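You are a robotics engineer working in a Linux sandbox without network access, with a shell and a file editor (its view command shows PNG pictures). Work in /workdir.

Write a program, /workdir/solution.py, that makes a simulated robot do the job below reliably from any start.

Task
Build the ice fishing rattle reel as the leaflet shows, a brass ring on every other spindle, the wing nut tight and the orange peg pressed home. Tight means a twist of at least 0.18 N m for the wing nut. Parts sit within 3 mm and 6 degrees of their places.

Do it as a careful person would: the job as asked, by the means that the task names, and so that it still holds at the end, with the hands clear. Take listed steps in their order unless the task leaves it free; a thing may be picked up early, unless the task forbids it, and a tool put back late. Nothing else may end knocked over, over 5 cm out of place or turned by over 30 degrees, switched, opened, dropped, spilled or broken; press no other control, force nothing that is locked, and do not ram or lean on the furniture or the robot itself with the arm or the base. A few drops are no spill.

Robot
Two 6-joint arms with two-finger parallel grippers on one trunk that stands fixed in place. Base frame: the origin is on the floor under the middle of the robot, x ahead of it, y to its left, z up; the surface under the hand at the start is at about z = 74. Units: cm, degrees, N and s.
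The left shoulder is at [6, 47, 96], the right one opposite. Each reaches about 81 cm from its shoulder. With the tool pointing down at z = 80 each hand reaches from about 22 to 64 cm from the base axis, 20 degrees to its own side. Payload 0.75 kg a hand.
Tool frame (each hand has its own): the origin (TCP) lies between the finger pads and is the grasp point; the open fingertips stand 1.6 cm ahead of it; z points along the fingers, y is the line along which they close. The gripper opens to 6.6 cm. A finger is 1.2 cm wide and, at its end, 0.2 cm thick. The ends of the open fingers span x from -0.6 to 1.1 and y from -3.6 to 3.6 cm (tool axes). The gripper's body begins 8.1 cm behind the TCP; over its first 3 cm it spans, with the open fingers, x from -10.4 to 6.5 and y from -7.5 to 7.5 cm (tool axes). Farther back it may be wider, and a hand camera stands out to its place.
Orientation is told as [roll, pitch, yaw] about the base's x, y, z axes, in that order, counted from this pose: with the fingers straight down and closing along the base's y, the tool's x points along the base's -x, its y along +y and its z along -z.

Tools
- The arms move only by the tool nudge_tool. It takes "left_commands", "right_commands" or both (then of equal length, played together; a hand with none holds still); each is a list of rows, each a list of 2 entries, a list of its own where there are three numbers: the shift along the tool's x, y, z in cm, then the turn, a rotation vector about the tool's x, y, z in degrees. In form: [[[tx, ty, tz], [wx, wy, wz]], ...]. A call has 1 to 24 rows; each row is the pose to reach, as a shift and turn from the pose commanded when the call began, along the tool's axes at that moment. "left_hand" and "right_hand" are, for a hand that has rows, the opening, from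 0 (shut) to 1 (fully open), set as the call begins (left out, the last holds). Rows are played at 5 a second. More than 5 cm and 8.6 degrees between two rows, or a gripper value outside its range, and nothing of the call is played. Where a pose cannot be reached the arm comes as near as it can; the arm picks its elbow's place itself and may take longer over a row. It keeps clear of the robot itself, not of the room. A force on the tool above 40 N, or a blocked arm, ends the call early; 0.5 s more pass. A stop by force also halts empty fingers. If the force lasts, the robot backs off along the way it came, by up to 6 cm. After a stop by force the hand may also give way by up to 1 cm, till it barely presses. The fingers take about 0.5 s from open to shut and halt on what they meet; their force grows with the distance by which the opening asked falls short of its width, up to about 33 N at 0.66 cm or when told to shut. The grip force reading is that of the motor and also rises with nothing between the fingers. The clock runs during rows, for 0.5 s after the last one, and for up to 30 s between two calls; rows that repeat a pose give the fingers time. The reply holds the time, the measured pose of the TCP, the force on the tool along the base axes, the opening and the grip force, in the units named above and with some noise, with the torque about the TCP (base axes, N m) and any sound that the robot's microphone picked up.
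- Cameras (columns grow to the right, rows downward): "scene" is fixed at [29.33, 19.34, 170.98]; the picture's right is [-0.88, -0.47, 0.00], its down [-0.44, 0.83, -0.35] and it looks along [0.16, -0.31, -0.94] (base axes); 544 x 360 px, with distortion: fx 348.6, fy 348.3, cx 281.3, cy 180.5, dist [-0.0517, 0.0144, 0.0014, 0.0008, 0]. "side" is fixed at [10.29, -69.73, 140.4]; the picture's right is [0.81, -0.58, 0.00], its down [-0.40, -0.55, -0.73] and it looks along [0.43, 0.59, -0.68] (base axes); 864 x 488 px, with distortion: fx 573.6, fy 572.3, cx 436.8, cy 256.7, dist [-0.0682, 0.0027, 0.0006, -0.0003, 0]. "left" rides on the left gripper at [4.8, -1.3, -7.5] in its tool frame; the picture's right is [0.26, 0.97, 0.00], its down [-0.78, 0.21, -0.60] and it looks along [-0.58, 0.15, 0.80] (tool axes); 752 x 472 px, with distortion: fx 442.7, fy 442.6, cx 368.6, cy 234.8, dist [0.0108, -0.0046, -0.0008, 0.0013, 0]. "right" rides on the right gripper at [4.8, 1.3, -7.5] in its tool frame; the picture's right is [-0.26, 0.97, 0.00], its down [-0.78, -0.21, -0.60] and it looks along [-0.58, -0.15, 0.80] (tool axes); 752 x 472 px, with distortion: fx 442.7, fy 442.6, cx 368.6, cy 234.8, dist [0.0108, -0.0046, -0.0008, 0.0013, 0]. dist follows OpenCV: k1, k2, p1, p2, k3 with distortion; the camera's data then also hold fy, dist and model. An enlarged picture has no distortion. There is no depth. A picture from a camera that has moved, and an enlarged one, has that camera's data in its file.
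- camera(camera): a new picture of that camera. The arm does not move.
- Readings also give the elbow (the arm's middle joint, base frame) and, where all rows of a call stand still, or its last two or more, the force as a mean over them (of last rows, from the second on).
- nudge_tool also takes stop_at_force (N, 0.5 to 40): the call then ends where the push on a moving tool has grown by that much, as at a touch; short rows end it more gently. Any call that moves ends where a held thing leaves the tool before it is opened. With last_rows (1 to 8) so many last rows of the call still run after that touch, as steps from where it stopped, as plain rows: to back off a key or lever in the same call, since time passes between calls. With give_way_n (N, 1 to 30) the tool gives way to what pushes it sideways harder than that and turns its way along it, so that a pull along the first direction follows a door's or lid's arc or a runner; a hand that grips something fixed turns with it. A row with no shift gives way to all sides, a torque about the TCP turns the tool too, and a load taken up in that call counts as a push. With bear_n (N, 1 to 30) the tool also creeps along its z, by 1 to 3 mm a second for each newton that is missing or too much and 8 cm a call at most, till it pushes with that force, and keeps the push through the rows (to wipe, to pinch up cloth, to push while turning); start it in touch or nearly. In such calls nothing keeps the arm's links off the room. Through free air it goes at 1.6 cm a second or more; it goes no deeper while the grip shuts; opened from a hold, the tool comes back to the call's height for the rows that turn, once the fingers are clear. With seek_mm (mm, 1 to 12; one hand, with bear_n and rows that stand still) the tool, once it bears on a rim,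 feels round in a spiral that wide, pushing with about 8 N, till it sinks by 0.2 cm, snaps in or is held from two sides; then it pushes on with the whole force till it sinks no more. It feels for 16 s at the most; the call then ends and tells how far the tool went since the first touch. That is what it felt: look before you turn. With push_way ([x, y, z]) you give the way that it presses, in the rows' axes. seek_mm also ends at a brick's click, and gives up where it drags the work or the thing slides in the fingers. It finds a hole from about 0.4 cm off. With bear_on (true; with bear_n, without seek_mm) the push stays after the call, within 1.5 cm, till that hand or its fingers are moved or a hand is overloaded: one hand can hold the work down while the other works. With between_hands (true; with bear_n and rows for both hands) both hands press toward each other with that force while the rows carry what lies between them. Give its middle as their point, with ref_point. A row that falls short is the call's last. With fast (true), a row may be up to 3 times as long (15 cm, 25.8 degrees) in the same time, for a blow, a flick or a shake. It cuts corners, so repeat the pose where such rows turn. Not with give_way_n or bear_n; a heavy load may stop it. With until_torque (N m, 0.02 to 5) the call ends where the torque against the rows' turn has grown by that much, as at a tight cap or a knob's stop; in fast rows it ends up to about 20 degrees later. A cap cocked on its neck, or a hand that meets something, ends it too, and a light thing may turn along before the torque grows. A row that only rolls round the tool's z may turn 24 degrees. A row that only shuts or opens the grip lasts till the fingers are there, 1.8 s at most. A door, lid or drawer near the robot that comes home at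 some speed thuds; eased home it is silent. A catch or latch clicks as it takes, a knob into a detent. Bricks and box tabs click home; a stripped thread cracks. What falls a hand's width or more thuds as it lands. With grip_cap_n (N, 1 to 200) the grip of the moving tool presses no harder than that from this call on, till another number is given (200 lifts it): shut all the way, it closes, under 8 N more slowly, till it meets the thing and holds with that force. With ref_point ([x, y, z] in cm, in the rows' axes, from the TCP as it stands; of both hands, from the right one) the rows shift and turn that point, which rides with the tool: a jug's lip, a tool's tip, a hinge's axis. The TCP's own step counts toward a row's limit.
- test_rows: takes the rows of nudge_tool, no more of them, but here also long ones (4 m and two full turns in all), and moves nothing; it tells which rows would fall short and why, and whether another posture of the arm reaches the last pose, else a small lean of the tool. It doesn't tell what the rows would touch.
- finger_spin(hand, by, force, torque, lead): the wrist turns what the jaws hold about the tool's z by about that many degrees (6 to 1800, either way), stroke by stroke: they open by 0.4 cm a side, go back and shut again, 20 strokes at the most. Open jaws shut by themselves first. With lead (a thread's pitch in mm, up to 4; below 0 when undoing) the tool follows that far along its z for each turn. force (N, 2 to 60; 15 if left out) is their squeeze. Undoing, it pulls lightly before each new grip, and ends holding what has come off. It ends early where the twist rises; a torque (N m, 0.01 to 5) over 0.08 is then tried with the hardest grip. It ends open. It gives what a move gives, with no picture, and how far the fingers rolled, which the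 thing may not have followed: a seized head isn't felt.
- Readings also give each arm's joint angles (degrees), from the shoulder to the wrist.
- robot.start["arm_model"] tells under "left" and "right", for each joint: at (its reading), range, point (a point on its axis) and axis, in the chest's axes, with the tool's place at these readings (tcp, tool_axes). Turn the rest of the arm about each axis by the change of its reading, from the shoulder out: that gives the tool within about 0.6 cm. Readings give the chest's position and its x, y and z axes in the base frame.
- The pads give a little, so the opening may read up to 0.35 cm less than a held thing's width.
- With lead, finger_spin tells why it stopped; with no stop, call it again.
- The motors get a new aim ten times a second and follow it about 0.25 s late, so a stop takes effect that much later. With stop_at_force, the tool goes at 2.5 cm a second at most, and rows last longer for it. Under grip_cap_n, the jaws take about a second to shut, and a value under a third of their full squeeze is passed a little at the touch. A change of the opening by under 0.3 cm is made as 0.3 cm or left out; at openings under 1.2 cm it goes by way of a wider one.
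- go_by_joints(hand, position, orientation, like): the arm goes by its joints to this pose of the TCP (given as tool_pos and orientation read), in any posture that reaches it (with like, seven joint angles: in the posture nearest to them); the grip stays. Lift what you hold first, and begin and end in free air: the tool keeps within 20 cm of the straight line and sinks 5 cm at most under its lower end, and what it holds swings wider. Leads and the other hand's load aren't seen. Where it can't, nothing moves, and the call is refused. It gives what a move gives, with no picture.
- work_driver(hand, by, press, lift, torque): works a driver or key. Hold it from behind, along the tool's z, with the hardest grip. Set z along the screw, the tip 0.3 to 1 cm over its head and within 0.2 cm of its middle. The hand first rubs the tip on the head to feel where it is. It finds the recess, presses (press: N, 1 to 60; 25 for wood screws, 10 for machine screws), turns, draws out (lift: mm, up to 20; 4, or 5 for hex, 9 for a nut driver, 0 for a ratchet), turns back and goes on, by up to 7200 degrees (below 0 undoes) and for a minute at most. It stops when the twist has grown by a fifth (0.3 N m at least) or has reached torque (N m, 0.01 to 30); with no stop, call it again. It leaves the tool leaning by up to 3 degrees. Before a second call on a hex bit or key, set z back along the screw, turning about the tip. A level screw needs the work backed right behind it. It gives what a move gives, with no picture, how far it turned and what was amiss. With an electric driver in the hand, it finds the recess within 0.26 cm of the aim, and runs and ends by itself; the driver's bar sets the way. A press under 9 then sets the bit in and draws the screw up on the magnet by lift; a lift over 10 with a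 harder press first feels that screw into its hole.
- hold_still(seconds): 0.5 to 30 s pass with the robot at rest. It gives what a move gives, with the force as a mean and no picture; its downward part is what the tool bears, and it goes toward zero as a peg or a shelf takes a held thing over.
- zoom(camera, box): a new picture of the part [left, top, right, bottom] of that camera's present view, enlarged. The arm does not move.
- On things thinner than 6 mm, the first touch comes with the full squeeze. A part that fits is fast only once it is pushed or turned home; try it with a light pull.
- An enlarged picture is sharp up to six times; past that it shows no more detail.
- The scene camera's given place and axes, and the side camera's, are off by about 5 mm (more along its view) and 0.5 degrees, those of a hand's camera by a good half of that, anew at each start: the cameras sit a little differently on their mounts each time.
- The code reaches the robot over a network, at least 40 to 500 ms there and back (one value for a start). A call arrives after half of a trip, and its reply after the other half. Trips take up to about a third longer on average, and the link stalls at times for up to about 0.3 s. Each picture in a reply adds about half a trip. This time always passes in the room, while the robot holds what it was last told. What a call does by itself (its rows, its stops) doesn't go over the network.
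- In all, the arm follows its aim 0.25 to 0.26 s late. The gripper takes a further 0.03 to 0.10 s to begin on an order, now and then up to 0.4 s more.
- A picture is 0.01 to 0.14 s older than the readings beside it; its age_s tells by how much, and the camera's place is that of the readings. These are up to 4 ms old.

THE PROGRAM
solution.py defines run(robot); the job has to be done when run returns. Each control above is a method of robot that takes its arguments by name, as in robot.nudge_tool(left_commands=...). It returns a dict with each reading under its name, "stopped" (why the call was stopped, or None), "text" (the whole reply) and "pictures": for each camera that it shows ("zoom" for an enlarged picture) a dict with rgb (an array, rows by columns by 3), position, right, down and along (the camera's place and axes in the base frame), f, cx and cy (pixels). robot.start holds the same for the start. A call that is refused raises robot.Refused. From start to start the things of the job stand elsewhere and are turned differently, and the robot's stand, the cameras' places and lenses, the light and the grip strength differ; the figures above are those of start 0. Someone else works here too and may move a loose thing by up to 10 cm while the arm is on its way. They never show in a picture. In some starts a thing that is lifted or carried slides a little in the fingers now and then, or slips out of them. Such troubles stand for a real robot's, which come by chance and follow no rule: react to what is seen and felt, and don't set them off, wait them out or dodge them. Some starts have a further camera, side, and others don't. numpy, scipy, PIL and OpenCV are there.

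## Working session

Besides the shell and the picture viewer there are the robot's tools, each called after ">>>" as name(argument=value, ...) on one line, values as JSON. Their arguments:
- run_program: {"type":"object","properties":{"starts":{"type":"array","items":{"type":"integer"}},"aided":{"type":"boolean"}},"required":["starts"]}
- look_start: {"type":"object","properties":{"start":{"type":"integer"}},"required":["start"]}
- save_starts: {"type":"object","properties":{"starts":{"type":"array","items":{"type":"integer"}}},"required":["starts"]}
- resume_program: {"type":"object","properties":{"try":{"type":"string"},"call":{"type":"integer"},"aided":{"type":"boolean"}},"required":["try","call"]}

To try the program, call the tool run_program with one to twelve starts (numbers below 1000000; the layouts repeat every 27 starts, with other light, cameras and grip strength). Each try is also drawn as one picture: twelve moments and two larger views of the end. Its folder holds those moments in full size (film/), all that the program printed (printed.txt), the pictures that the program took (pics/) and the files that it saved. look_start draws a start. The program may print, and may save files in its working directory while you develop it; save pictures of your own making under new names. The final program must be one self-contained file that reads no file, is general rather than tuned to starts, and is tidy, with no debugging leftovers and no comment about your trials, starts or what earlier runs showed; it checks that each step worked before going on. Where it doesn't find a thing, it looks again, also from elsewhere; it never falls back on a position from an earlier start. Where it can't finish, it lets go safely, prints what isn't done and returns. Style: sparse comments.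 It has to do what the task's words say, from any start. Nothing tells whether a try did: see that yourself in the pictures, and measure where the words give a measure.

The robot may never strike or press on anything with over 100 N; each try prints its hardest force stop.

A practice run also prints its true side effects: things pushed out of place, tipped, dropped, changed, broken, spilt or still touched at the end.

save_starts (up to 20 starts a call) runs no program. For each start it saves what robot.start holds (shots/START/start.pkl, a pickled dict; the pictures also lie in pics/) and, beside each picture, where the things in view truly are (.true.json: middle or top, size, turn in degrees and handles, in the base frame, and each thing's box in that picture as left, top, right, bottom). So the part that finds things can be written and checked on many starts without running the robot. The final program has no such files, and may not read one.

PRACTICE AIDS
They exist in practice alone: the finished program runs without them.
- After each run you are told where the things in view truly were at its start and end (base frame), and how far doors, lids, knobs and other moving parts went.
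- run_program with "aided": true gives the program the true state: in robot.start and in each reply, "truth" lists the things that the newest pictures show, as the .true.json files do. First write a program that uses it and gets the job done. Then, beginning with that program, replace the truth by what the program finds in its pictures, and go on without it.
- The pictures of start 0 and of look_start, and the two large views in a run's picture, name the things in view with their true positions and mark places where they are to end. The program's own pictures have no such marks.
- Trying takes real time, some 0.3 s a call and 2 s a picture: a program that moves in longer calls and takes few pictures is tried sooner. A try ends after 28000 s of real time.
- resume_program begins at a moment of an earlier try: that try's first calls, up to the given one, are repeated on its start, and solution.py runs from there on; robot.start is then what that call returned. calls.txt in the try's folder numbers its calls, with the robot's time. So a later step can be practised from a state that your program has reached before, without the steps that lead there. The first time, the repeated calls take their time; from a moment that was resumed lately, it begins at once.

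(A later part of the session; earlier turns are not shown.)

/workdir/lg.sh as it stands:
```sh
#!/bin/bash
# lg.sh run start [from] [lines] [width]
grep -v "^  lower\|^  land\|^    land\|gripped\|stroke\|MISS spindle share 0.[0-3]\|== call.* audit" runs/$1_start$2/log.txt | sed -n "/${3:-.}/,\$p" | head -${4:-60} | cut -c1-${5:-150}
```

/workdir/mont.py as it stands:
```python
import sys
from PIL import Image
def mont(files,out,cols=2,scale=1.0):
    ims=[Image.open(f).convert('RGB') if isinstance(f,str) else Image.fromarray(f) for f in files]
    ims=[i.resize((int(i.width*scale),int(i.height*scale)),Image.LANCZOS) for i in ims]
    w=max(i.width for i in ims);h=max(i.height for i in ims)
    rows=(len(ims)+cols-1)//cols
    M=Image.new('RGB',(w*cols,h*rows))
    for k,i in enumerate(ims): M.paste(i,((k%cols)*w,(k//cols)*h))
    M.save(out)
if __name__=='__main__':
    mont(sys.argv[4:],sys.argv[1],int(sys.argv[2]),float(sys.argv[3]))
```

```bash
cd /workdir; cat src/80_job.py
```

```text
# ---------------------------------------------------------------- the job

THREAD_START, NUT_SEAT, PITCH = 12.85, 12.1, .125
TIGHT, FIRM = .18, .35  # N m: the twist that is asked for, and the reading that is aimed at

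# The leaflet's steps; the seats are on the reel arm or on its first disc, the cage.
Step = collections.namedtuple('Step', 'name on_cage seats entry drops')
STEPS = [Step('spacer', False, [at_height(2)], 11, [0, 1, 2, 3]),
         Step('disc', False, [at_height(3.2)], 9.8, [.1, .6, 1.2]),
         Step('sleeve', False, [at_height(5.6)], 7.4, [.1, 1, 2]),
         Step('spindle', True, [pose(hole + .1 * UP) for hole in HOLES], .9, [0]),
         Step('ring', True, [pose(hole + UP) for hole in HOLES[::2]], 4.6, [.3, 1, 2, 3]),
         Step('disc', True, [at_height(5.6)], 4.2, [0]),
         Step('washer', False, [at_height(11.2)], 1.8, [.7]),
         Step('collar', False, [at_height(11.6)], 1.4, [.7]),
         Step('wing nut', False, [at_height(THREAD_START)], .15, [0]),
         Step('peg', False, [pose((TAIL, 0, .6))], 1.4, [0])]


class Slot:
    def __init__(self, step, T):
        self.step, self.name, self.T, self.part = step, step.name, T, None


class Keeper(Hunter):
    """Keeps track of what is on the reel, and of the room around it."""

    def __init__(self, robot):
        super().__init__(robot)
        self.slots = [Slot(step, T) for step in STEPS for T in step.seats]
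        self.suspect = None
        self.surveyed = self.calibrated = self.settled = self.audited = False

    def fitted(self, *names):
        return [slot.part for slot in self.slots if slot.part and (slot.name in names or not names)]

    def spare(self):
        """The parts that are in sight and not fitted."""
        return [t for t in self.things if t not in self.fitted() + self.holders and not t.lost()]

    def open_slots(self):
        """Those of the first step that is not done."""
        empty = [slot for slot in self.slots if not slot.part]
        return [slot for slot in empty if slot.step is empty[0].step]

    def seat(self, slot):
        return Seat(self.cage if slot.step.on_cage else self.base, slot.T)

    def seated(self, part, slot):
        T = inv(self.seat(slot).at()) @ part.at()
        return np.linalg.norm(T[:2, 3]) < .35 and T[2, 3] < (1.25 if part.name == 'peg' else .22) and lean(T) < 5 * DEG

    def fill(self, slot, part):
        slot.part = part
        self.cage = self.cage or (part if part.name == 'disc' else None)

    def vacate(self, part):
        for slot in self.slots:
            slot.part = None if slot.part is part else slot.part

    def seats_for(self, part):
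        """The free seats on which a lost part may be."""
        seats = [self.seat(slot) for slot in self.open_slots() if slot.name == part.name]
        if part.name == 'ring' and self.cage:
            seats = [Seat(self.cage, pose(hole + UP)) for hole in HOLES]
        if part.name == 'wing nut' and seats:
            seats += [Seat(self.base, at_height(NUT_SEAT + z)) for z in (.4, 0)]
        seats += [part.home] * bool(part.home)
        if part.name == 'spindle':
            leans = [pose(R=expm(a * DEG * heading(k * 2 * np.pi / n))) for a, n in ((9, 6), (17, 12)) for k in range(n)]
            seats += [Seat(seat.parent, seat.T @ at_height(.5) @ T @ at_height(-.4)) for seat in seats for T in leans]
        return [seat for seat in seats if all(np.linalg.norm(seat.place() - t.place()) > 1 for t in self.parts[part.name])]

    def survey(self):
        """Empties the hand and finds out where everything is."""
        self.let_go()
        self.use(None)
        before = {t: t.at() for t in self.things}
        overview = self.overview()
        doubtful = self.take_stock(*overview)
        if self.suspect and self.suspect not in doubtful and np.linalg.norm(self.suspect.place() - before[self.suspect][:3, 3]) < 1:
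            doubtful.append(self.suspect)
        refuted = self.spot(*overview, self.things)
        for thing in doubtful:
            if not thing.lost() and not self.verify(thing) and not self.may_be_hidden(thing):
                thing.lose()
                self.vacate(thing)
                refuted.append(thing)
        for _ in range(2):
            refuted = refuted and self.spot(*overview, refuted)
        self.comb(self.holders)
        if self.base.lost():
            raise Trouble('the reel arm is not to be seen')
        if np.abs(offset(before[self.base], self.base.at()) * [1, 1, 0, 0, 0, 10]).max() > 1.5:
            self.settled = False
        if self.cage:
            self.cage.loosen(spread(0, 0, .1, 6))
        for part in self.loose():
            if part.lost() and part.last is not None and part not in self.holders:
                self.hunt(part, self.seats_for(part))
        self.comb(self.things)
        for part, slot in itertools.product(self.spare(), self.open_slots()):
            if part.name == slot.name and self.base in part.hosts() and self.seated(part, slot):
                self.fill(slot, part)
        self.surveyed, self.audited, self.suspect = True, False, None

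    def may_be_hidden(self, thing):
        """A fallen disc may lie on a holder."""
        return thing in self.holders and any(disc.lost() or disc in self.spare() and disc.raised() for disc in self.parts['disc'])

    def calibrate(self):
        """Each arm looks at the reel arm from two sides, which tells how its joints err."""
        for arm in sorted(self.arms, key=lambda arm: arm is self.nearest_arm(self.base.place())):
            for turn, tilt in ((.8, 0), (-.8, 25)):
                if not self.inspect(arm, apply(self.base.at(), [4, 0, 4]), 28, [self.base], turn, tilt * DEG)[0]:
                    raise Trouble('the reel arm is not where it was', self.base)
        self.calibrated = True

    def audit(self):
        """Makes sure, while the cage is open, that every spindle and ring is still in its place."""
        slots = [slot for slot in self.slots if slot.part and slot.name in ('spindle', 'ring')]
        doubts = dict.fromkeys(slots if len(self.fitted('disc')) == 1 else [], 0)
        arm = self.nearest_arm(self.base.place())
        for turn, tilt in ((0, 15), (1.1, 20), (-1.1, 20), (0, -10)):
            if not doubts:
                break
            for slot in doubts:
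                slot.part.loosen(spread(.02, .08, 1.5, 0))
            found = self.inspect(arm, self.cage.place() + 3 * UP, 24, [self.cage] + [s.part for s in doubts], turn, tilt * DEG)
            for slot, seen in zip(list(doubts), found[1:]):
                doubts[slot] += seen or self.shown(arm.first, arm.camera, slot.part) > 1.5
                if seen and self.seated(slot.part, slot):
                    del doubts[slot]
            TRACE('note', '  audit', [(s.name, n) for s, n in doubts.items()], level=1)
        for slot, count in doubts.items():
            if count > 1:
                part, slot.part = slot.part, None
                if self.seated(part, slot):
                    part.lose()
                raise Trouble(f'a {part.name} has left its place')
        self.audited = True

    def strays(self):
        """Loose parts that have come to rest on the reel."""
        return [t for t in self.spare() if t.parent is None and t.raised()
                and gaps(apply(t.at(), t.shape.skin), self.whole(self.base), self.base.at()).min() < .8]

    def clear(self):
        """Takes a fallen part off the reel, and before it any spindle that keeps the fingers from it."""
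        stray = max(self.strays(), key=lambda t: t.place()[2] + 9 * (t.name == 'disc'))
        near = sorted(self.fitted('spindle'), key=lambda t: gaps(apply(t.at(), t.shape.skin), stray.shape, stray.at()).min())
        self.audited = False
        for part in [stray] + near[:3 * (len(self.fitted('disc')) == 1)]:
            try:
                if self.shift(part, self.base.at()):
                    return
            finally:
                if self.base not in part.hosts():
                    self.vacate(part)
        raise Trouble(f'the fallen {stray.name} cannot be reached', stray)

    def outlook(self, part, site):
        """Gives the cost of using a part from where a double of it lies, once the reel stands at the site."""
        scene = dict(but=[part, self.base, *self.fitted()], more=[(FINISHED, site)])
        if part.name == 'peg':
            return prospects(self, part, Target(site @ STEPS[-1].seats[0], entry=STEPS[-1].entry), **scene)
        return functools.partial(easiest_pick, self, **scene)

    def choose_site(self):
        """Where to build the reel: what cannot be moved stays within reach, and an arm can bring the peg."""
        spare, peg = [t for t in self.spare() if self.base not in t.hosts()], self.parts['peg'][0]
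        stuck = functools.cache(lambda t: t.parent is not None or easiest_pick(self, t, spare) == np.inf)
        movable = [t for t in spare if not stuck(t)]
        but = [self.base, *self.fitted(), *spare]
        ease = functools.cache(lambda t, *arms: easiest_pick(self, t, but, arms=arms or None))
        best, tried = (np.inf, self.base.at()), []
        for cost, site in sites(self):
            if cost + 1 > best[0] or len(tried) > 80:
                break
            if any(np.linalg.norm(offset(site, other) * [1, 1, 0, 0, 0, 9]) < 2 for other in tried):
                continue
            tried.append(site)
            more = [(FINISHED, site)]
            if peg in spare:
                puts = easiest_puts(self, peg, Target(site @ STEPS[-1].seats[0], entry=STEPS[-1].entry), but, more)
                cost += min(put + min(ease(peg, arm) / 2, DETOUR) for arm, put in puts.items())
            for t in spare:
                if cost < best[0] and stuck(t) and ease(t) < np.inf and gaps(t.place(), FINISHED, site) < 14:
                    cost += .8 * over(easiest_pick(self, t, but, more), ease(t))
            if cost < best[0] and (self.stands_at(site) or plan(self, self.base, Target(site, period=2 * np.pi), movable).arm):
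                best = cost, site
        TRACE('note', 'SITE', best[1][:2, 3], round(yaw_of(best[1]) / DEG), 'from', self.base.place()[:2], round(yaw_of(self.base.at()) / DEG), 'cost %.1f' % best[0], 'tried', len(tried))
        return best[1], movable

    def stands_at(self, site):
        return np.abs(offset(site, self.base.at())).max() < .05

    def settle_reel(self):
        site, movable = self.choose_site()
        stays = self.stands_at(site)
        for part in movable:
            gap = gaps(apply(part.at(), part.shape.skin), FINISHED, site).min()
            if gap < 12:
                outlook = self.outlook(part, site)
                if gap < 1.2 and not stays or outlook(part) > easiest_pick(self, part) + 3 + DETOUR * (part.name == 'peg'):
                    self.shift(part, site, lambda double: min(outlook(double), 30))
        if not stays:
            way = plan(self, self.base, Target(site, period=2 * np.pi))
            others = [apply(t.at(), t.shape.skin) for t in self.things if self.base not in t.hosts()]
            if not way.arm or gaps(np.vstack(others), BOARD, site).min() < .6:
                raise Trouble('the reel arm cannot be moved')
            self.carry_reel(site, way)
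            self.jostle()
            if not self.verify(self.base):
                raise Trouble('the reel arm is not where it was put', self.base)
        self.settled, self.audited = True, False


class Builder(Keeper):
    def __init__(self, robot):
        super().__init__(robot)
        self.tight = self.home = False

    def next_task(self):
        for due, task in ((not self.surveyed, self.survey), (not self.calibrated, self.calibrate),
                          (self.strays(), self.clear), (self.wedged(), self.straighten),
                          (not self.settled and not self.tight, self.settle_reel), (not self.audited, self.audit),
                          (self.fitted('wing nut') and not self.tight, self.screw_down),
                          (self.open_slots(), self.mount), (not self.home, self.push_home)):
            if due:
                return task

    def undone(self):
        left = collections.Counter(slot.name for slot in self.slots if not slot.part)
        return ([f'{name} ({count} to fit)' for name, count in left.items()]
                + ['tightening the wing nut'] * (not self.tight) + ['pressing the peg home'] * (not self.home))

    def build(self):
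        for arm in self.arms:
            self.find_fingers(arm, arm.first)
            self.park(arm)
        self.work()

    def work(self):
        best, patience = -1, 0
        while task := self.next_task():
            if len(self.fitted()) + self.tight > best:
                best, patience = len(self.fitted()) + self.tight, 30
            if patience <= 0:
                raise Trouble('too many attempts have failed')
            patience -= 1
            try:
                TRACE('check', self, task)
                task()
            except Trouble as trouble:
                print(f'{trouble}; looking again')
                self.surveyed, self.suspect = False, trouble.suspect or self.suspect
                for arm in self.arms:
                    self.belief.loosen(arm.slots, arm.DOUBT * .1)
        self.use(None)

    def marks(self, slot):
        """The things by which a seat is found."""
        discs, spindles, place = self.fitted('disc'), self.fitted('spindle'), self.seat(slot).place()
        return {'ring': discs + [t for t in spindles if np.linalg.norm((t.place() - place)[:2]) < 1],
                'disc': discs + [self.base] + spindles, 'peg': [self.base]}.get(slot.name, discs[-1:] + [self.base])

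    def choose(self):
        """The plan, the part, its slot and the target to go on with."""
        slots = self.open_slots()
        step, parts = slots[0].step, [t for t in self.spare() if t.name == slots[0].name]
        if not parts:
            raise Trouble(f'no {step.name} is to be seen')
        arm = self.nearest_arm(parts[0].place())
        parts.sort(key=lambda t: np.linalg.norm(t.place() - (arm.shoulder if t.parent is self.rack else self.base.place())))
        slots.sort(key=lambda slot: -np.linalg.norm(self.seat(slot).place() - arm.shoulder))
        ways = [(part, part.lie @ flip, slot) for part in parts[:3] for slot in slots[:2]
                for flip in part.shape.flips[:1 + part.lying()]]
        best = None
        for part, part.lie, slot in ways:
            target = Target(self.seat(slot).at(), STANDING, part.period if step.on_cage else 0, step.entry, step.drops)
            way = plan(self, part, target)
            if not best or way.cost < best[0].cost:
                best = way, part, slot, target, part.lie
                TRACE('keep')
            if way.cost < 3:
                break
        TRACE('kept')
        way, part, slot, target, part.lie = best
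        return way, part, slot, target

    def mount(self):
        """Puts the next part on."""
        way, part, slot, target = self.choose()
        if way.cost > DETOUR and self.shift(part, self.base.at(), prospects(self, part, target), way.cost - 2):
            return
        if not way.arm:
            self.settled = False
            raise Trouble(f'there is no way to put the {part.name} on', part)
        arm, step, marks = way.arm, slot.step, self.marks(slot)
        seat = Seat(self.seat(slot).parent, slot.T @ pose(R=rz(way.turn)))
        TRACE('note', 'MOUNT', LOG['plan'], level=1)
        self.use(arm)
        shoulder = arm.shoulder * [1, -1, 1]
        if part.name == 'disc' and np.linalg.norm(part.place() - shoulder) > np.linalg.norm(seat.place() - shoulder):
            self.post(seat.place() + step.entry * UP)
        self.pick(part, way)
        if part.name == 'wing nut':
            self.start_nut(arm, seat, marks)
        else:
            self.enter(arm, seat, step.entry, min(step.entry - way.drop + .05, .85), marks)
        if part.name == 'peg':
            self.press(arm, 14)
        elif step.entry - way.drop > 1:
            self.slide_down(arm, seat, step, way.drop)
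        self.leave(arm, slot, seat)

    def wedged(self):
        """Spindles that stand askew in a hole of the cage, each with that hole's slot."""
        return [(part, slot) for part in self.spare() for slot in self.open_slots()
                if part.name == slot.name == 'spindle' and part.parent is self.cage
                and np.linalg.norm(part.place() - self.seat(slot).place()) < .8]

    def straighten(self):
        """Stands a wedged spindle up and lowers it; pulled at, it would take the disc along."""
        part, slot = self.wedged()[0]
        seat = Seat(self.cage, slot.T @ pose(R=rz(yaw_of(part.local()))))
        way, height = plan(self, part, Target(seat.at(), period=2 * np.pi)), offset(seat.at(), part.at())[2]
        if not way.arm:
            raise Trouble('the wedged spindle cannot be reached', part)
        self.pick(part, way, lift=0)
        self.lower(way.arm, seat, height, .3, free=False)
        self.lower(way.arm, seat, -.05, .3, free=False)
        self.leave(way.arm, slot, seat)

    def leave(self, arm, slot, seat):
        """Lets the held part go on its seat, and sees that it is down."""
        part = arm.load
        self.release(arm, seat.parent, seat.T, spread(.04, .3, 1.5, 3 if part.period else 0))
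        self.jostle()
        self.dismiss()
        height = self.confirm(arm, part, slot)
        self.fill(slot, part)
        self.home = part.name == 'peg' and arm.snapped and height < .25
        self.audited = all(slot.name != 'disc' for slot in self.open_slots())

    def slide_down(self, arm, seat, step, height):
        """Lowers a part that has entered; the second disc is rocked if it does not take the spindles at once."""
        if step.entry - height > 2.5:
            self.lower(arm, seat, height + 1.4, .8, free=False)
        for turn in (0, 4, -4, 0):
            short = self.lower(arm, Seat(seat, pose(R=rz(turn * DEG))), height, .4, free=False)[2]
            if short < .4 or not (step.name == 'disc' and step.on_cage):
                return
        raise Trouble('the disc does not go onto the spindles')

    def confirm(self, arm, part, slot):
        """Sees that the part is down on its seat, and gives how high over it."""
        seat, seen = self.seat(slot), False
        for turn, tilt in ((0, 20), (.9, 30), (-.9, 30)):
            if self.inspect(arm, seat.place() + UP, 20, [part, *self.marks(slot)], turn, tilt * DEG)[0]:
                height = offset(seat.at(), part.at())[2]
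                TRACE('note', '  seated', part.name, offset(seat.at(), part.at())[:3], round(lean(inv(seat.at()) @ part.at()) / DEG, 1), level=1)
                seen = height > -.25
                if seen and self.seated(part, slot):
                    return height
                part.loosen(spread(.03, .2, 1.5, 0))
        if not seen:
            part.lose()
            self.vacate(part)
        raise Trouble(f'the {part.name} is not down on its seat', part)

    def start_nut(self, arm, seat, marks):
        """Sets the nut on the axle's tip so lightly that the thread takes it."""
        correction = np.zeros(3)
        for _ in range(5):
            self.hover(arm, seat, .15, marks)
            bias = self.line_up(arm, seat, .7)
            self.lower(arm, seat, -.2, .3, bias + correction, free=False)
            self.jostle()
            self.look_in_hand(arm, marks)
            miss = arm.load.place() - seat.place()
            TRACE('note', '  nut start', miss, level=1)
            if miss[2] < .15 and np.linalg.norm(miss[:2]) < (.17 if miss[2] < .04 else .1):
                seat.T = upright(0, 0, THREAD_START, yaw_of(inv(self.base.at()) @ arm.load.at()))
                return
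            correction -= .6 * miss.clip(-.2, .2)
            self.lower(arm, seat, 1.6, .5, free=False)
        raise Trouble('the wing nut did not take the thread')

    def press(self, arm, most):
        """Pushes down, harder and harder, till something snaps home."""
        arm.snapped, q = False, arm.aimed()
        for force in np.arange(3, most + 1, 1.5):
            stopped = arm.play([q + arm.springs(-force * UP)] * 3)
            TRACE('note', '  press', force, arm.reply[arm.side + '_wrist_force'][2], arm.snapped, level=1)
            if stopped or arm.snapped:
                break
        if not stopped:
            arm.play([q + arm.springs(-force / 2 * UP)] * 2)

    def push_home(self):
        """Presses on the peg's head with the shut fingers."""
        slot = self.slots[-1]
        peg, head = slot.part, apply(slot.part.at(), PEG.high * UP)
        arm = self.nearest_arm(head)
        around, radial = Obstacles(self, head, [peg]), bearing(head - arm.shoulder)
        attitudes = [(facing(radial + a, t), abs(np.sin(t))) for t in TILTS for a in np.arange(-6, 7) * SPIN]
        pushes = [pose(head + .5 * slant * UP - R @ FINGERTIP, R) for R, slant in attitudes]
        push = inv(peg.at()) @ min(pushes, key=lambda T: strain(arm, T, aloft(T)) + around.cost(T, 0) + 9 * (1 + T[2, 2]))
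        self.use(arm)
        self.travel(arm, backed(peg.at() @ push, 5), opening=FULL_OPENING / 2)
        if not self.see(arm, peg, self.base)[0]:
            raise Trouble('the peg is not where it was', peg)
        T = peg.at() @ push
        arm.glide(shifted(T, 1.2 * UP), .8, opening=0)
        arm.glide(shifted(T, -.2 * UP), .4, free=False)
        self.press(arm, 30)
        arm.glide(shifted(T, 3 * UP), .8, free=False)
        peg.loosen(spread(.02, .4, 1, 0))
        self.jostle()
        self.home = self.confirm(arm, peg, slot) < .25

    def watch_nut(self, arm, nut):
        """Gives the nut's height on the axle."""
        disc = self.fitted('disc')[-1]
        self.base.loosen(spread(.25, 0, 0, 2))
        self.cage.loosen(spread(0, 0, .1, 10))
        nut.loosen(spread(.02, .12, 1, 10))
        if not (np.linalg.norm(arm.tip() - nut.place()) < 3 and all(self.see(arm, nut, disc))):
            if not any(all(self.inspect(arm, nut.place(), 18, [nut, disc], turn)) for turn in (0, .9)):
                nut.loosen(spread(0, .2, 0, 60))
                raise Trouble('the wing nut is not where it was', nut)
        TRACE('note', '  nut at', nut.local()[:3, 3], 'base', self.base.place()[:2], level=1)
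        return nut.local()[2, 3]

    def grip_nut(self, arm, nut, bias, force, ahead=0.):
        """Takes the nut from above between its wings and leans on it, so that the reel cannot turn along."""
        goal = apply(self.base.at(), (nut.local()[2, 3] + .58) * UP)
        for _ in range(5):
            q = arm.joints(pose(goal + bias + 1.6 * UP, facing(yaw_of(nut.at()) - ahead, 0)))
            q[5] = wrap(q[5] + 75 * DEG, np.pi) - 75 * DEG
            above = shifted(arm.at(q), UP)
            if np.linalg.norm(arm.tip() - goal) > 2.5:
                self.travel(arm, shifted(above, 2 * UP), opening=5.6)
            high = arm.joints(above)
            arm.follow([np.r_[high[:5], arm.q[5]], high] + arm.line(above, arm.at(q), .4), opening=5.6)
            miss = apply(arm.at(), 1.6 * UP) - goal
            bias -= .5 * miss
            TRACE('note', '    land', miss, level=1.2)
            if abs(miss[2]) < .17 and np.linalg.norm(miss[:2]) < .3:
                break
        q, push = arm.aimed(), arm.springs(-force * UP)
        arm.play([q] * 4 + [q + push / 2, q + push], 0)
        if not 1.25 < arm.width < 1.95:
            nut.loosen(spread(0, .2, 0, 60))
            raise Trouble('the fingers did not close on the wing nut', nut)
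        return push

    def end_stroke(self, arm, nut, push, turn, doubt):
        """Takes the weight off the nut, which has gone on by about this turn."""
        height = max(NUT_SEAT, nut.local()[2, 3] - PITCH * turn / (2 * np.pi))
        nut.put(self.base, upright(0, 0, height, yaw_of(nut.local()) - turn), spread(.02, .1, 1, doubt))
        if arm.aim is not None:
            arm.play([arm.aimed() - push / 2, arm.aimed() - push])

    def run_down(self, arm, nut, bias):
        """Turns the nut in long strokes till, near its seat, it goes hard or sinks no more."""
        hard, height = False, np.inf
        for stroke in range(30):
            if stroke % 3 == 0 or hard:
                arm.grip(5.6, rows=2)
                before, height = height, self.watch_nut(arm, nut)
                if height < NUT_SEAT + .25 and (hard or height > before - .08):
                    return
            push, start = self.grip_nut(arm, nut, bias, 8), arm.q[5]
            hard = bool(arm.roll(100 * DEG - start, 12 * DEG, until_torque=.14))
            TRACE('note', '  stroke', stroke, round((arm.q[5] - start) / DEG), arm.width, 'z %.2f' % arm.tip()[2], hard, level=1.2)
            self.end_stroke(arm, nut, push, arm.q[5] - start - 10 * DEG * hard, 20 if hard else 6)
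        raise Trouble('the wing nut does not run down')

    def tighten(self, arm, nut, bias, force):
        """One short stroke in small steps; gives the twist that the wrist read at its end.

        It ends before the fingertips sink onto the collar, as their push there would ease the nut.
        """
        push, start, twists = self.grip_nut(arm, nut, bias, force, 22 * DEG), arm.q[5], [0., 0.]
        floor = apply(self.base.at(), (NUT_SEAT + .08) * UP)[2]
        for _ in range(10):
            if arm.roll((5 if twists[-1] < .26 else 3) * DEG, 2.5 * DEG):
                break
            twists.append(arm.reply[arm.side + '_ft_torque'][2])
            TRACE('note', '    turn %.0f z %.2f w %.2f' % ((arm.q[5] - start) / DEG, arm.tip()[2] - floor, arm.width), twists[-1], level=1.2)
            if min(twists[-2:]) > FIRM or twists[-1] > FIRM + .15 or arm.tip()[2] < floor:
                break
        turn = arm.q[5] - start
        arm.roll(-2 * DEG, 2 * DEG)
        self.end_stroke(arm, nut, push, turn - 8 * DEG, 12)
        arm.grip(5.6, rows=2)
        return max(min(twists[-2:]), twists[-1] - .15)

    def screw_down(self):
        nut = self.fitted('wing nut')[0]
        arm, bias, force = self.nearest_arm(nut.place()), np.zeros(3), 11
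        if np.linalg.norm((nut.place() - arm.shoulder)[:2]) > 57.5:
            raise Trouble('the reel stands too far away for turning the nut')
        self.use(arm)
        self.run_down(arm, nut, bias)
        for _ in range(12):
            before = yaw_of(self.cage.at())
            twist = self.tighten(arm, nut, bias, force)
            down = self.watch_nut(arm, nut) < NUT_SEAT + .2
            dragged = wrap(before - yaw_of(self.cage.at())) > 7 * DEG
            TRACE('note', '  tight?', 'twist %.2f' % twist, 'cage', round(wrap(before - yaw_of(self.cage.at())) / DEG), 'nut', round(yaw_of(inv(self.cage.at()) @ nut.at()) / DEG), 'force', force, level=1)
            if down and twist > (TIGHT + .1 if dragged else FIRM):
                self.tight = True
                return self.find_tail()
            force = min(force + 3 * dragged, 17)
        raise Trouble('the wing nut did not come tight')

    def find_tail(self):
        """The reel may have turned along with the nut."""
        for thing in (self.base, self.cage, *self.fitted('wing nut')):
            thing.loosen(spread(0, 0, 0, 20))
        for turn in (.6, -.6):
            tail = apply(self.base.at(), [11, 0, 2])
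            if not self.inspect(self.nearest_arm(tail), tail, 28, [self.base], turn, 0)[0]:
                raise Trouble('the reel has turned', self.base)
            TRACE('note', '  tail', round(yaw_of(self.base.at()) / DEG, 1), round(self.belief.P[self.base.slots[5], self.base.slots[5]] ** .5 / DEG, 2), level=1)
```

```bash
cd /workdir; cat src/60_plan.py
```

```text
# ---------------------------------------------------------------- choosing grasps and places

FLOOR = TABLE + 14.5
DETOUR = 7
SPIN, ACROSS, ALONG = 15 * DEG, (-1, 0, 1, 11, 12, 13), (6, 18)
TILTS = np.array([0, 10, 20, 28, 35, 40, 43, 46, 49, -10, -20, -30, -40]) * DEG
SLANTS = np.array([52, 44, 36, 28, 16, 0, -16, -30, -42]) * DEG
ROLLS = np.array([0, 12, -12, 22, -22]) * DEG
HOUSING_CORNERS = np.vstack([block.corners for block in HOUSING])
HOUSING_EDGES = np.vstack([block.points[::4] for block in HOUSING])

# Hold: the tool's pose in a part's frame, the part's width there, how much wider the fingers open, and how much deeper
# they aim so as to be sure to touch what a thin part lies on.
# Target: the goal's frame, how the part lies in it, the turn after which the goal is the same, the height at which
# the part meets its seat, and the heights from which it may be let go.
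Hold = collections.namedtuple('Hold', 'T width cost room sink', defaults=(1.4, 0))
Target = collections.namedtuple('Target', 'T lie period entry drops', defaults=(STANDING, 0, 0, [0]))
Plan = collections.namedtuple('Plan', 'cost arm hold turn drop')


class Obstacles:
    """The things near a place, as points that the gripper has to stay clear of."""

    def __init__(self, bench, place, but=(), more=()):
        skins = [apply(T, shape.skin) for shape, T in [(t.shape, t.at()) for t in bench.things if t not in but] + list(more)]
        skins = [P[np.linalg.norm((P - place)[:, :2], axis=1) < 24] for P in skins]
        skins = [P for P in skins if len(P)] + [np.zeros((1, 3))]
        self.points, self.starts = np.vstack(skins), np.cumsum([0] + [len(P) for P in skins[:-1]])
        self.leaflet = bench.leaflet.at()

    def cost(self, T, *widths):
        P = apply(inv(T), self.points)
        P[:, 1] = np.abs(P[:, 1])
        body = np.min([block.distance(P) for block in HOUSING], axis=0)
        fingers = np.min([block.distance(P - [0, w / 2, 0]) for w in widths for block in (FINGER, KNUCKLE)], axis=0)
        body = np.r_[np.minimum.reduceat(body, self.starts), apply(T, HOUSING_CORNERS)[:, 2].min() - TABLE,
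                     clearance(self.leaflet, T, max(widths)) - .5]
        fingers = np.minimum.reduceat(fingers, self.starts)
        if body.min() < .5 or fingers.min() < .08:
            return np.inf
        return (np.maximum(2 - body, 0) ** 2).sum() + 6 * (np.maximum(.7 - fingers, 0) ** 2).sum()


def clearance(leaflet, T, width):
    """How far the gripper is from the leaflet and from the robot's own platform."""
    points = np.vstack([HOUSING_EDGES] + [apply(J, shape.corners) for shape, J in jaws(width)])
    return min(LEAFLET.distance(apply(inv(leaflet) @ T, points)).min(), PLATFORM.distance(apply(T, points)).min())


def strain(arm, *poses):
    """A cost for the postures of these poses; infinite where the arm cannot take them well."""
    Q = [arm.joints(T) for T in poses]
    if min(margin(q) for q in Q) < 1.5 * DEG:
        return np.inf
    least = min(margin(q, 8 * DEG) for q in Q)
    return 3 * max(1 - least / (14 * DEG), 0) ** 2 + .25 * Q[0][3] ** 2 + .1 * Q[0][5] ** 2


def lying_holds(thing):
    """Across the part, slanted so that it can be stood up and rolled for more reach, or by its ends."""
    radius, length, T = thing.lie[2, 3], 2 * abs(thing.lie[0, 3]), thing.at()
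    ways = [(turn, way * tilt, roll, max(thing.kind.grip + .25, length / 2), thing.kind.width, (tilt - 40 * DEG) ** 2 + 14 * roll ** 2)
            for turn, way in ((np.pi, 1), (0, -1)) for tilt in SLANTS for roll in ROLLS if abs(roll) + abs(tilt) / 4 < 27 * DEG]
    if thing.shape is not NUT and length < FULL_OPENING - 1.2:
        ways += [(turn * DEG, k * SPIN, 0, length / 2, length, 4) for turn in (90, -90) for k in range(-3, 4)]
    for turn, tilt, roll, along, width, cost in ways:
        R = expm(roll * T[:3, 2]) @ facing(bearing(T[:, 2]) + turn, tilt)
        depth = radius - .15 - .5 * abs(R[2, 0]) - (width / 2 + .4) * abs(R[2, 1])
        cost += 30 * (R[:, 1] @ T[:3, 1]) ** 2 * (thing.shape is NUT)
        yield Hold(inv(T) @ pose(apply(T, along * UP) - R[:, 2] * depth / R[2, 2] - R @ FINGERTIP, R), width, cost)


def standing_holds(thing):
    """From all sides and at many tilts.

    Across the tray's ridge the fingertips reach under a part's foot, if need be leaning to one side; at a slant they
    would twist the tray. Only between fingers that close along its tail does the reel arm hang level.
    """
    width, height = thing.kind.width, max(thing.kind.grip, .1)
    grips = [(spin, 0, width, height, 0) for spin in range(24)]
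    if thing.parent is not None and thing.parent.shape is TRAY:
        grips = [(spin, 0, width, height, 5) for spin in ALONG]
        grips += [(spin, roll * DEG, width, thing.kind.grip + .015 * abs(roll), .1 * abs(roll))
                  for spin in ACROSS for roll in (0, 9, -9)]
    if thing.shape is NUT:
        grips = [(spin, 0, width, height, 0) for spin in ALONG] + [(spin, 0, BOSS, height, 1.5) for spin in ACROSS]
    if thing.shape is BASE:
        grips = [(spin + k, 0, width, z, (z - height) / 2 + .5 * k * k) for spin in ALONG for k in range(-2, 3)
                 for z in (height, 9.4, 11.5, 12.2)]
    for (spin, roll, width, height, cost), tilt in itertools.product(grips, TILTS):
        R, ahead, thin = facing(spin * SPIN, tilt), heading(spin * SPIN), thing.kind.grip < 0 < height
        corner = thin * .5 * np.cos(tilt) * np.clip(tilt / (25 * DEG), -1, 1) * ahead
        T = pose(corner + (height + .5 * abs(np.sin(tilt))) * UP - R @ FINGERTIP, R)
        yield Hold(pose(R=expm(roll * ahead)) @ T, width, cost + 2 * (tilt - 15 * DEG) ** 2 + 6 * thin * tilt ** 2,
                   1.4 - 2 * abs(roll), thin * (.3 if thing.parent is None else .2))


def holds(thing):
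    """The ways to take a thing as it rests now, the handiest first."""
    ways = list(lying_holds(thing) if thing.lying() else standing_holds(thing))
    return sorted(ways + [hold._replace(cost=hold.cost + 3, room=.6) for hold in ways], key=lambda hold: hold.cost)


def backed(T, distance):
    return T @ pose((0, 0, -distance))


def aloft(T, hang=0.):
    return shifted(T, max(FLOOR + hang - apply(T, FINGERTIP)[2], 0) * UP)


def stand_off(thing):
    return 9. if thing.name in ('disc', 'reel arm') else 5.


def pick_cost(arm, thing, hold, around):
    T = thing.at() @ hold.T
    if T[2, 2] > -.5:
        return np.inf
    view = backed(T, stand_off(thing))
    cost = hold.cost + strain(arm, T, view, aloft(view), aloft(T, thing.kind.grip))
    for step in (T, backed(T, 2.5), view, shifted(T, 2.5 * UP), shifted(T, 6 * UP)):
        cost += around.cost(step, hold.width, hold.width + hold.room) * (1 if step is T else .2) if cost < np.inf else 0
    return cost


def easiest_pick(bench, thing, but=(), more=(), arms=None):
    around, best = Obstacles(bench, thing.place(), [thing, *but], more), np.inf
    for hold, arm in itertools.product(holds(thing), bench.arms if arms is None else arms):
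        if hold.cost < best - 1:
            best = min(best, pick_cost(arm, thing, hold, around))
    return best


def picks(bench, thing, around):
    """The ways to have a thing in hand as (cost, arm, hold), the best first."""
    if isinstance(thing.parent, Arm):
        yield 0, thing.parent, Hold(inv(thing.local()), thing.parent.width, 0)
        return
    known = []
    for hold, arm in itertools.product(holds(thing), bench.arms):
        while known and known[0][0] <= hold.cost:
            yield known.pop(0)
        cost = pick_cost(arm, thing, hold, around) + .3 * (arm is not bench.busy) + bench.dislike(thing, arm, hold)
        bisect.insort(known, (cost, arm, hold), key=lambda pick: pick[0])
    yield from known


def put_cost(arm, T, width, hang, target, around):
    """Gives the cost of letting a thing go from the tool's pose T, and from how high that is best done."""
    cost, drops = strain(arm, T, aloft(shifted(T, (target.entry + 3) * UP), hang)), target.drops
    if cost == np.inf:
        return cost, 0
    heights = np.r_[drops, spaced(drops[-1], max(target.entry, drops[-1]) + 2, 2)[1:]]
    costs = np.array([around.cost(shifted(T, h * UP), width, width + .9) for h in heights])
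    return min((cost + costs[k:].max() + .35 * h, h) for k, h in enumerate(drops))


def easiest_puts(bench, thing, target, but=(), more=()):
    """For each arm, the least cost of putting a thing in its place from one of its handiest holds."""
    around = Obstacles(bench, target.T[:3, 3], [thing, *but], more)
    poses = [(target.T @ pose(R=rz(k * SPIN)) @ hold.T, hold.width) for hold in holds(thing)[:4] for k in range(24)]
    return {arm: min(put_cost(arm, T, width, thing.kind.grip, target, around)[0] for T, width in poses) for arm in bench.arms}


def prospects(bench, thing, target, but=(), more=()):
    """Gives the cost of putting a thing in its place from where a double of it lies, if need be by way of the bench."""
    arms = [arm for arm, cost in easiest_puts(bench, thing, target, but, more).items() if cost < 4]

    def prospect(double):
        direct = plan(bench, double, target, [thing, *but], more).cost
        return direct if direct < DETOUR else min(direct, DETOUR + easiest_pick(bench, double, [thing, *but], more, arms))
    return prospect


def plan(bench, thing, target, but=(), more=()):
    """The best arm, hold, turn about the goal's axis and height of release; no arm if there is no way."""
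    here = Obstacles(bench, thing.place(), [thing, *but], more)
    there = Obstacles(bench, target.T[:3, 3], [t for t in bench.things if thing in t.hosts()] + list(but), more)
    best, known = Plan(np.inf, None, None, 0, 0), {}
    for first, arm, hold in picks(bench, thing, here):
        if first >= best.cost:
            break
        for turn in np.arange(0, 2 * np.pi - .01, target.period or SPIN):
            T = target.T @ pose(R=rz(turn)) @ target.lie @ hold.T
            key = arm.side, hold.width, tuple(T.round(3).ravel())
            if key not in known:
                known[key] = put_cost(arm, T, hold.width, thing.kind.grip, target, there)
            if first + known[key][0] < best.cost:
                best = Plan(first + known[key][0], arm, hold, turn, known[key][1])
    TRACE('planned', thing, best)
    return best


def grid(bench, step):
    x, y = np.meshgrid(np.arange(bench.edge + 3, 58, step), np.arange(-50, 50, step))
    return np.c_[x.ravel(), y.ravel(), 0 * x.ravel() + TABLE]


def gaps(points, shape, T):
    """How far each point is from the shape, seen from above."""
    return cKDTree(apply(T, shape.skin)[:, :2]).query(points[..., :2])[0]


def reaches(bench, points):
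    return [np.linalg.norm((points - arm.shoulder)[..., :2], axis=-1) for arm in bench.arms]


def over(value, limit):
    return np.maximum(value - limit, 0)


def sites(bench):
    """Poses for the reel arm, the best first: both arms reach it, one of them upright, and there is room around it."""
    base = bench.base
    axles = np.vstack([base.place(), grid(bench, 1.)])
    left, right = reaches(bench, axles)
    near = np.minimum(left, right)
    cost = .12 * over(near, 52) ** 2 + .04 * over(left, 62) ** 2 + .05 * over(right, 59) ** 2
    cost += .1 * over(31, axles[:, 0]) ** 2
    effort = 5 if bench.cage else 1.5
    cost += effort * (np.arange(len(axles)) > 0) + .02 * np.linalg.norm(axles - base.place(), axis=1)
    usable = (near < 56.5) & (left < 69) & (right < 66.5) & (axles[:, 0] > max(bench.edge + 4.5, 27))
    axles, turns = axles[usable], np.arange(-8, 9) * SPIN
    along = np.array([heading(yaw_of(base.at()) + a) for a in turns])
    spine = axles[:, None, None] + np.linspace(0, 15, 6)[:, None] * along[:, None]
    half_width = np.linspace(6, 2.2, 6)
    cost = cost[usable, None] + .5 * turns ** 2 + effort * ((turns != 0) & (np.flatnonzero(usable) == 0)[:, None])
    tail = spine[:, :, -1]
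    cost += over(max(bench.edge + 5, 27.5), tail[..., 0]) ** 2 + 9 * over(5, LEAFLET.distance(apply(inv(bench.leaflet.at()), tail)))
    fetch = np.array(reaches(bench, bench.parts['peg'][0].place()))
    cost += np.min([.1 * over(r, 59) ** 2 + min(.1 * over(f, 58) ** 2, 4) for r, f in zip(reaches(bench, tail), fetch)], axis=0)
    for thing in bench.things:
        if base in thing.hosts() or thing.lost():
            continue
        gap = gaps(spine, thing.shape, thing.at())
        room, to_axle = (gap - half_width).min(-1), gap[..., 0]
        if thing in (bench.rack, bench.tray):
            cost += 40 * over(1.2, room) + .3 * over(2.5, room)
        elif thing.parent is not None:
            cost += .06 * over(12, to_axle) ** 2
        else:
            crowding = .25 * over(3, room) ** 2 + .05 * over(11, to_axle) ** 2
            cost += np.where(room < 1.3, 4 if thing.name == 'disc' else 1.6, np.minimum(crowding, 1.6))
    for k in np.argsort(cost, axis=None)[:2000]:
        i, j = np.unravel_index(k, cost.shape)
        if cost[i, j] < 25:
            yield cost[i, j], pose(axles[i], rz(bearing(along[j])))


def spots(bench, thing, site):
    """Free places away from the reel's site as (cost, the arm that brings the thing, pose), the best first."""
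    points = grid(bench, 2.)
    size = thing.shape.radius if thing.name == 'disc' else 2.5
    others = [(t.shape, t.at()) for t in bench.things if t is not thing] + [(FINISHED, site)]
    room = np.min([gaps(points, shape, T) for shape, T in others], axis=0) - size
    room = np.minimum(room, np.minimum(LEAFLET.distance(apply(inv(bench.leaflet.at()), points)) - size - 3,
                                       2 * (points[:, 0] - max(bench.edge, 22) - size)))
    common = .15 * over(7, room) ** 2 + 99 * (room < 1.5) + over(np.abs(points[:, 1]), 42)
    common += .05 * over(18 + size, np.linalg.norm(points - site[:3, 3], axis=1)) ** 2
    common += .03 * np.linalg.norm(points - thing.place(), axis=1)
    found = []
    for (bring, near), (fetch, far) in itertools.product(zip(bench.arms, reaches(bench, points)), repeat=2):
        cost = common + .015 * (far - 43) ** 2 + .06 * over(near, 56) ** 2
        for _ in range(3):
            k = cost.argmin()
            found.append((cost[k], bring, pose(points[k], rz(bearing(fetch.shoulder - points[k])))))
            cost += 99 * (np.linalg.norm(points - points[k], axis=1) < 7)
    return sorted((spot for spot in found if spot[0] < 99), key=lambda spot: spot[0])
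```

```bash
cd /workdir; grep -n "SITE\|MOUNT\|SHIFT\|no way\|CARRY" runs/068_start357/log.txt | cut -c1-220 | head -60; ./lg.sh 068 357 "collar" 5
```

```text
5:SITE [36.53  9.42] -94 from [36.53  9.42] -94 cost 2.5 tried 1
8:MOUNT spacer (49,2) r tilt 35 w 2.2+1.4 hc 0.2 drop 1 cost 1.3
20:MOUNT disc (31,26) l tilt 10 w 3.0+1.4 hc 0.0 drop 1.2 cost 1.2
32:MOUNT sleeve (25,4) l tilt 20 w 2.6+1.4 hc 0.0 drop 0.1 cost 0.5
43:MOUNT spindle (34,-27) r tilt 40 w 1.4+1.4 hc 0.4 drop 0 cost 2.8
57:MOUNT spindle (38,-29) r tilt 35 w 1.4+1.4 hc 0.2 drop 0 cost 0.9
66:MOUNT spindle (36,-23) r tilt 28 w 1.4+1.4 hc 0.1 drop 0 cost 0.6
75:MOUNT spindle (40,-25) r tilt 20 w 1.4+1.4 hc 0.0 drop 0 cost 0.2
84:MOUNT spindle (37,-20) r tilt 20 w 1.4+1.4 hc 0.0 drop 0 cost 0.2
93:MOUNT spindle (41,-21) r tilt 40 w 1.4+1.4 hc 0.4 drop 0 cost 5.5
117:MOUNT ring (51,11) l tilt 10 w 2.3+1.4 hc 0.0 drop 1 cost 1.7
132:MOUNT ring (51,-4) l tilt 35 w 2.3+1.4 hc 0.2 drop 1 cost 2.4
143:MOUNT ring (53,-22) r tilt 28 w 2.3+1.4 hc 0.1 drop 3 cost 2.9
155:MOUNT disc (48,24) l tilt 10 w 3.0+1.4 hc 0.0 drop 0 cost 0.0
169:MOUNT washer (23,-14) r tilt 36 w 2.8+1.0858407346410206 hc 1.1 drop 0.7 cost 6.0
182:MOUNT collar (25,-18) r tilt 28 w 2.2+1.4 hc 0.1 drop 0.7 cost 4.4
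191:there is no way to put the wing nut on; looking again
195:SITE [36.3   9.26] -95 from [36.3   9.26] -95 cost 2.3 tried 1
198:there is no way to put the wing nut on; looking again
202:SITE [36.3   9.28] -95 from [36.3   9.28] -95 cost 1.9 tried 1
205:there is no way to put the wing nut on; looking again
209:SITE [36.32  9.28] -95 from [36.32  9.28] -95 cost 1.9 tried 1
212:there is no way to put the wing nut on; looking again
216:SITE [36.32  9.29] -95 from [36.32  9.29] -95 cost 1.9 tried 1
219:there is no way to put the wing nut on; looking again
223:SITE [36.31  9.3 ] -95 from [36.31  9.3 ] -95 cost 1.9 tried 1
226:there is no way to put the wing nut on; looking again
230:SITE [36.31  9.3 ] -95 from [36.31  9.3 ] -95 cost 1.9 tried 1
233:there is no way to put the wing nut on; looking again
237:SITE [36.31  9.31] -95 from [36.31  9.31] -95 cost 1.9 tried 1
240:there is no way to put the wing nut on; looking again
== call 279 t 645 pic 55 mount collar
MOUNT collar (25,-18) r tilt 28 w 2.2+1.4 hc 0.1 drop 0.7 cost 4.4
  doubt collar 0.076 [np.True_, np.True_]
  enter collar 0 0.03
  seated collar [ 0.01  0.   -0.05] 0.3
```

View /workdir/runs/068_start357/film.png

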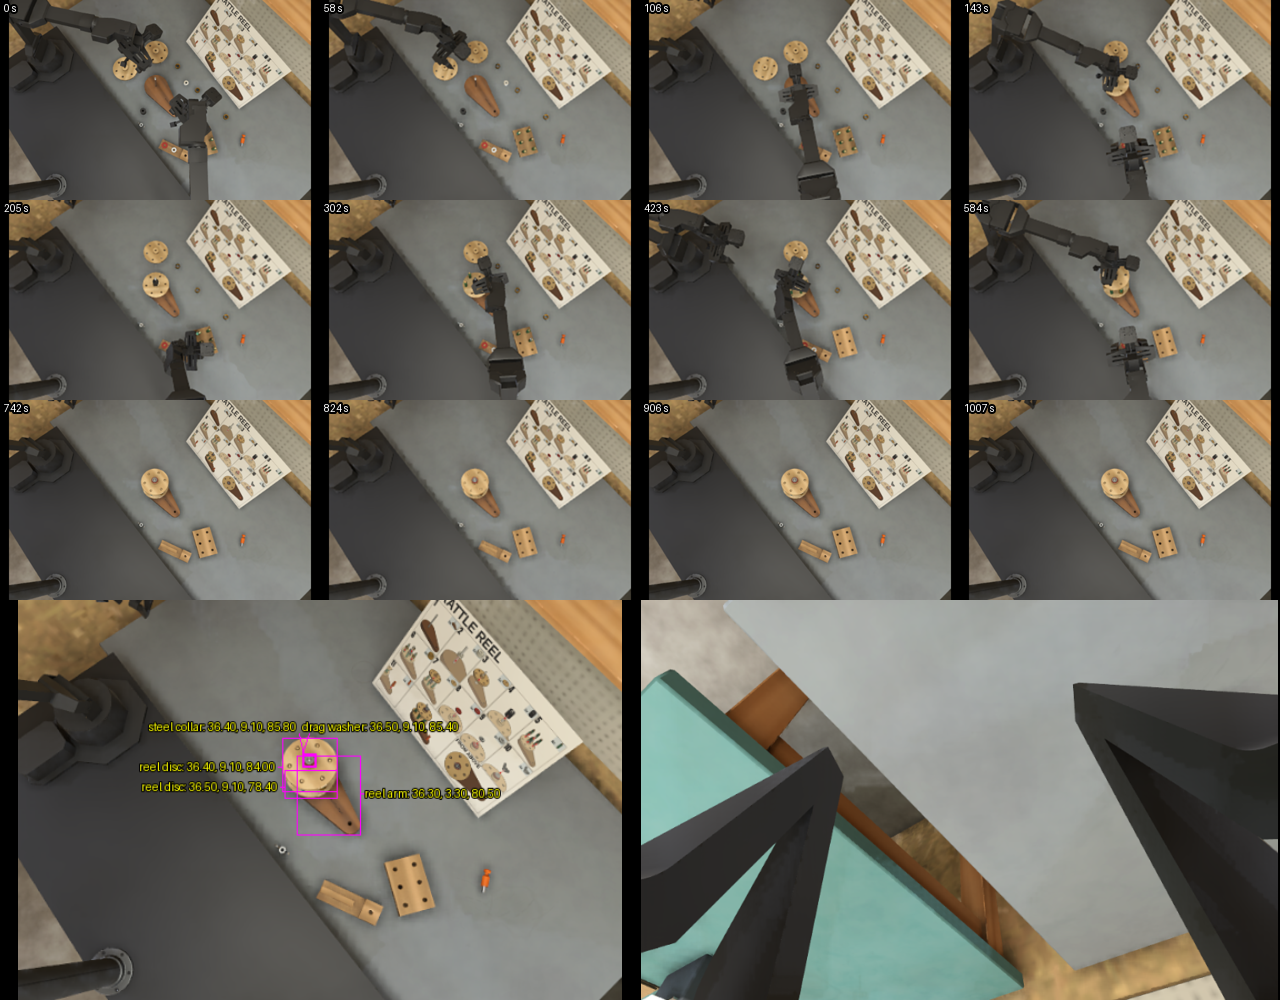

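```bash
cd /workdir; sed -n '1,7p;186,200p' runs/068_start357/log.txt | cut -c1-260; cat lib.py; grep -n "PLATFORM" src/[0-9]*.py; ls shots | wc -l
```

```text
== call 4 t 9 pic 2 survey
STOCK lost: [] located []
== call 13 t 9 pic 2 calibrate
== call 22 t 58 pic 6 settle_reel
SITE [36.53  9.42] -94 from [36.53  9.42] -94 cost 2.5 tried 1
== call 22 t 58 pic 6 audit
== call 22 t 58 pic 6 mount spacer
  lower 1.90 [ 0.   -0.06  0.14]
  lower 0.65 [ 0.02 -0.08  0.03]
  enter collar 0 0.03
  seated collar [ 0.01  0.   -0.05] 0.3
== call 293 t 675 pic 58 mount wing nut
there is no way to put the wing nut on; looking again
== call 293 t 675 pic 58 survey
STOCK lost: [] located []
== call 307 t 713 pic 59 settle_reel
SITE [36.3   9.26] -95 from [36.3   9.26] -95 cost 2.3 tried 1
== call 307 t 713 pic 59 audit
== call 307 t 713 pic 59 mount wing nut
there is no way to put the wing nut on; looking again
== call 307 t 713 pic 59 survey
STOCK lost: [] located []
import glob,os,pickle,sys
sys.path.insert(0,'/workdir')
for _f in sorted(glob.glob('/workdir/src/[0-9]*.py'))+['/workdir/dev.py']: exec(compile(open(_f).read(),_f,'exec'))
from mont import mont
LOG['dir']='/workdir/v/see';os.makedirs(LOG['dir'],exist_ok=True)
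def rect(pic,T,xr,yr,z=0,S=40,grid=1,plane='xy',gamma=1):
    a,b=np.meshgrid(np.arange(xr[0],xr[1],1/S),np.arange(yr[1],yr[0],-1/S))
    P=np.stack([a,b,a*0+z] if plane=='xy' else [a,a*0+z,b] if plane=='xz' else [a*0+z,a,b],-1)
    im=sample(pic.rgb,pic.pixel(apply(T,P)));im=(255*(im/255.)**gamma).astype('u1')
    for x in np.arange(np.ceil(xr[0]/grid)*grid,xr[1],grid):
        for y in np.arange(np.ceil(yr[0]/grid)*grid,yr[1],grid):
            cv2.circle(im,(int(round((x-xr[0])*S)),int(round((yr[1]-y)*S))),3 if abs(x)+abs(y)<1e-6 else 1,(0,255,255) if abs(x*y)>1e-6 else (255,0,255),-1)
    return im
def mkpic(s):
    T=s['T'];return Picture(dict(rgb=s['rgb'],f=s['f'][0],fy=s['f'][1],cx=s['centre'][0],cy=s['centre'][1],position=T[:3,3],right=T[:3,0],down=T[:3,1],along=T[:3,2]))
src/25_parts.py:51:PLATFORM = box((-20, 18.3), (-62, 62), (80, 86.3))
src/50_bench.py:19:        return Group((PLATFORM, back), *[(shape, back @ T) for shape, T in solids])
src/55_survey.py:148:        solids += [(PLATFORM.points, np.eye(4))] + [(thing.shape.skin, T) for T in thing.mirages]
src/60_plan.py:47:    return min(LEAFLET.distance(apply(inv(leaflet) @ T, points)).min(), PLATFORM.distance(apply(T, points)).min())
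27
```

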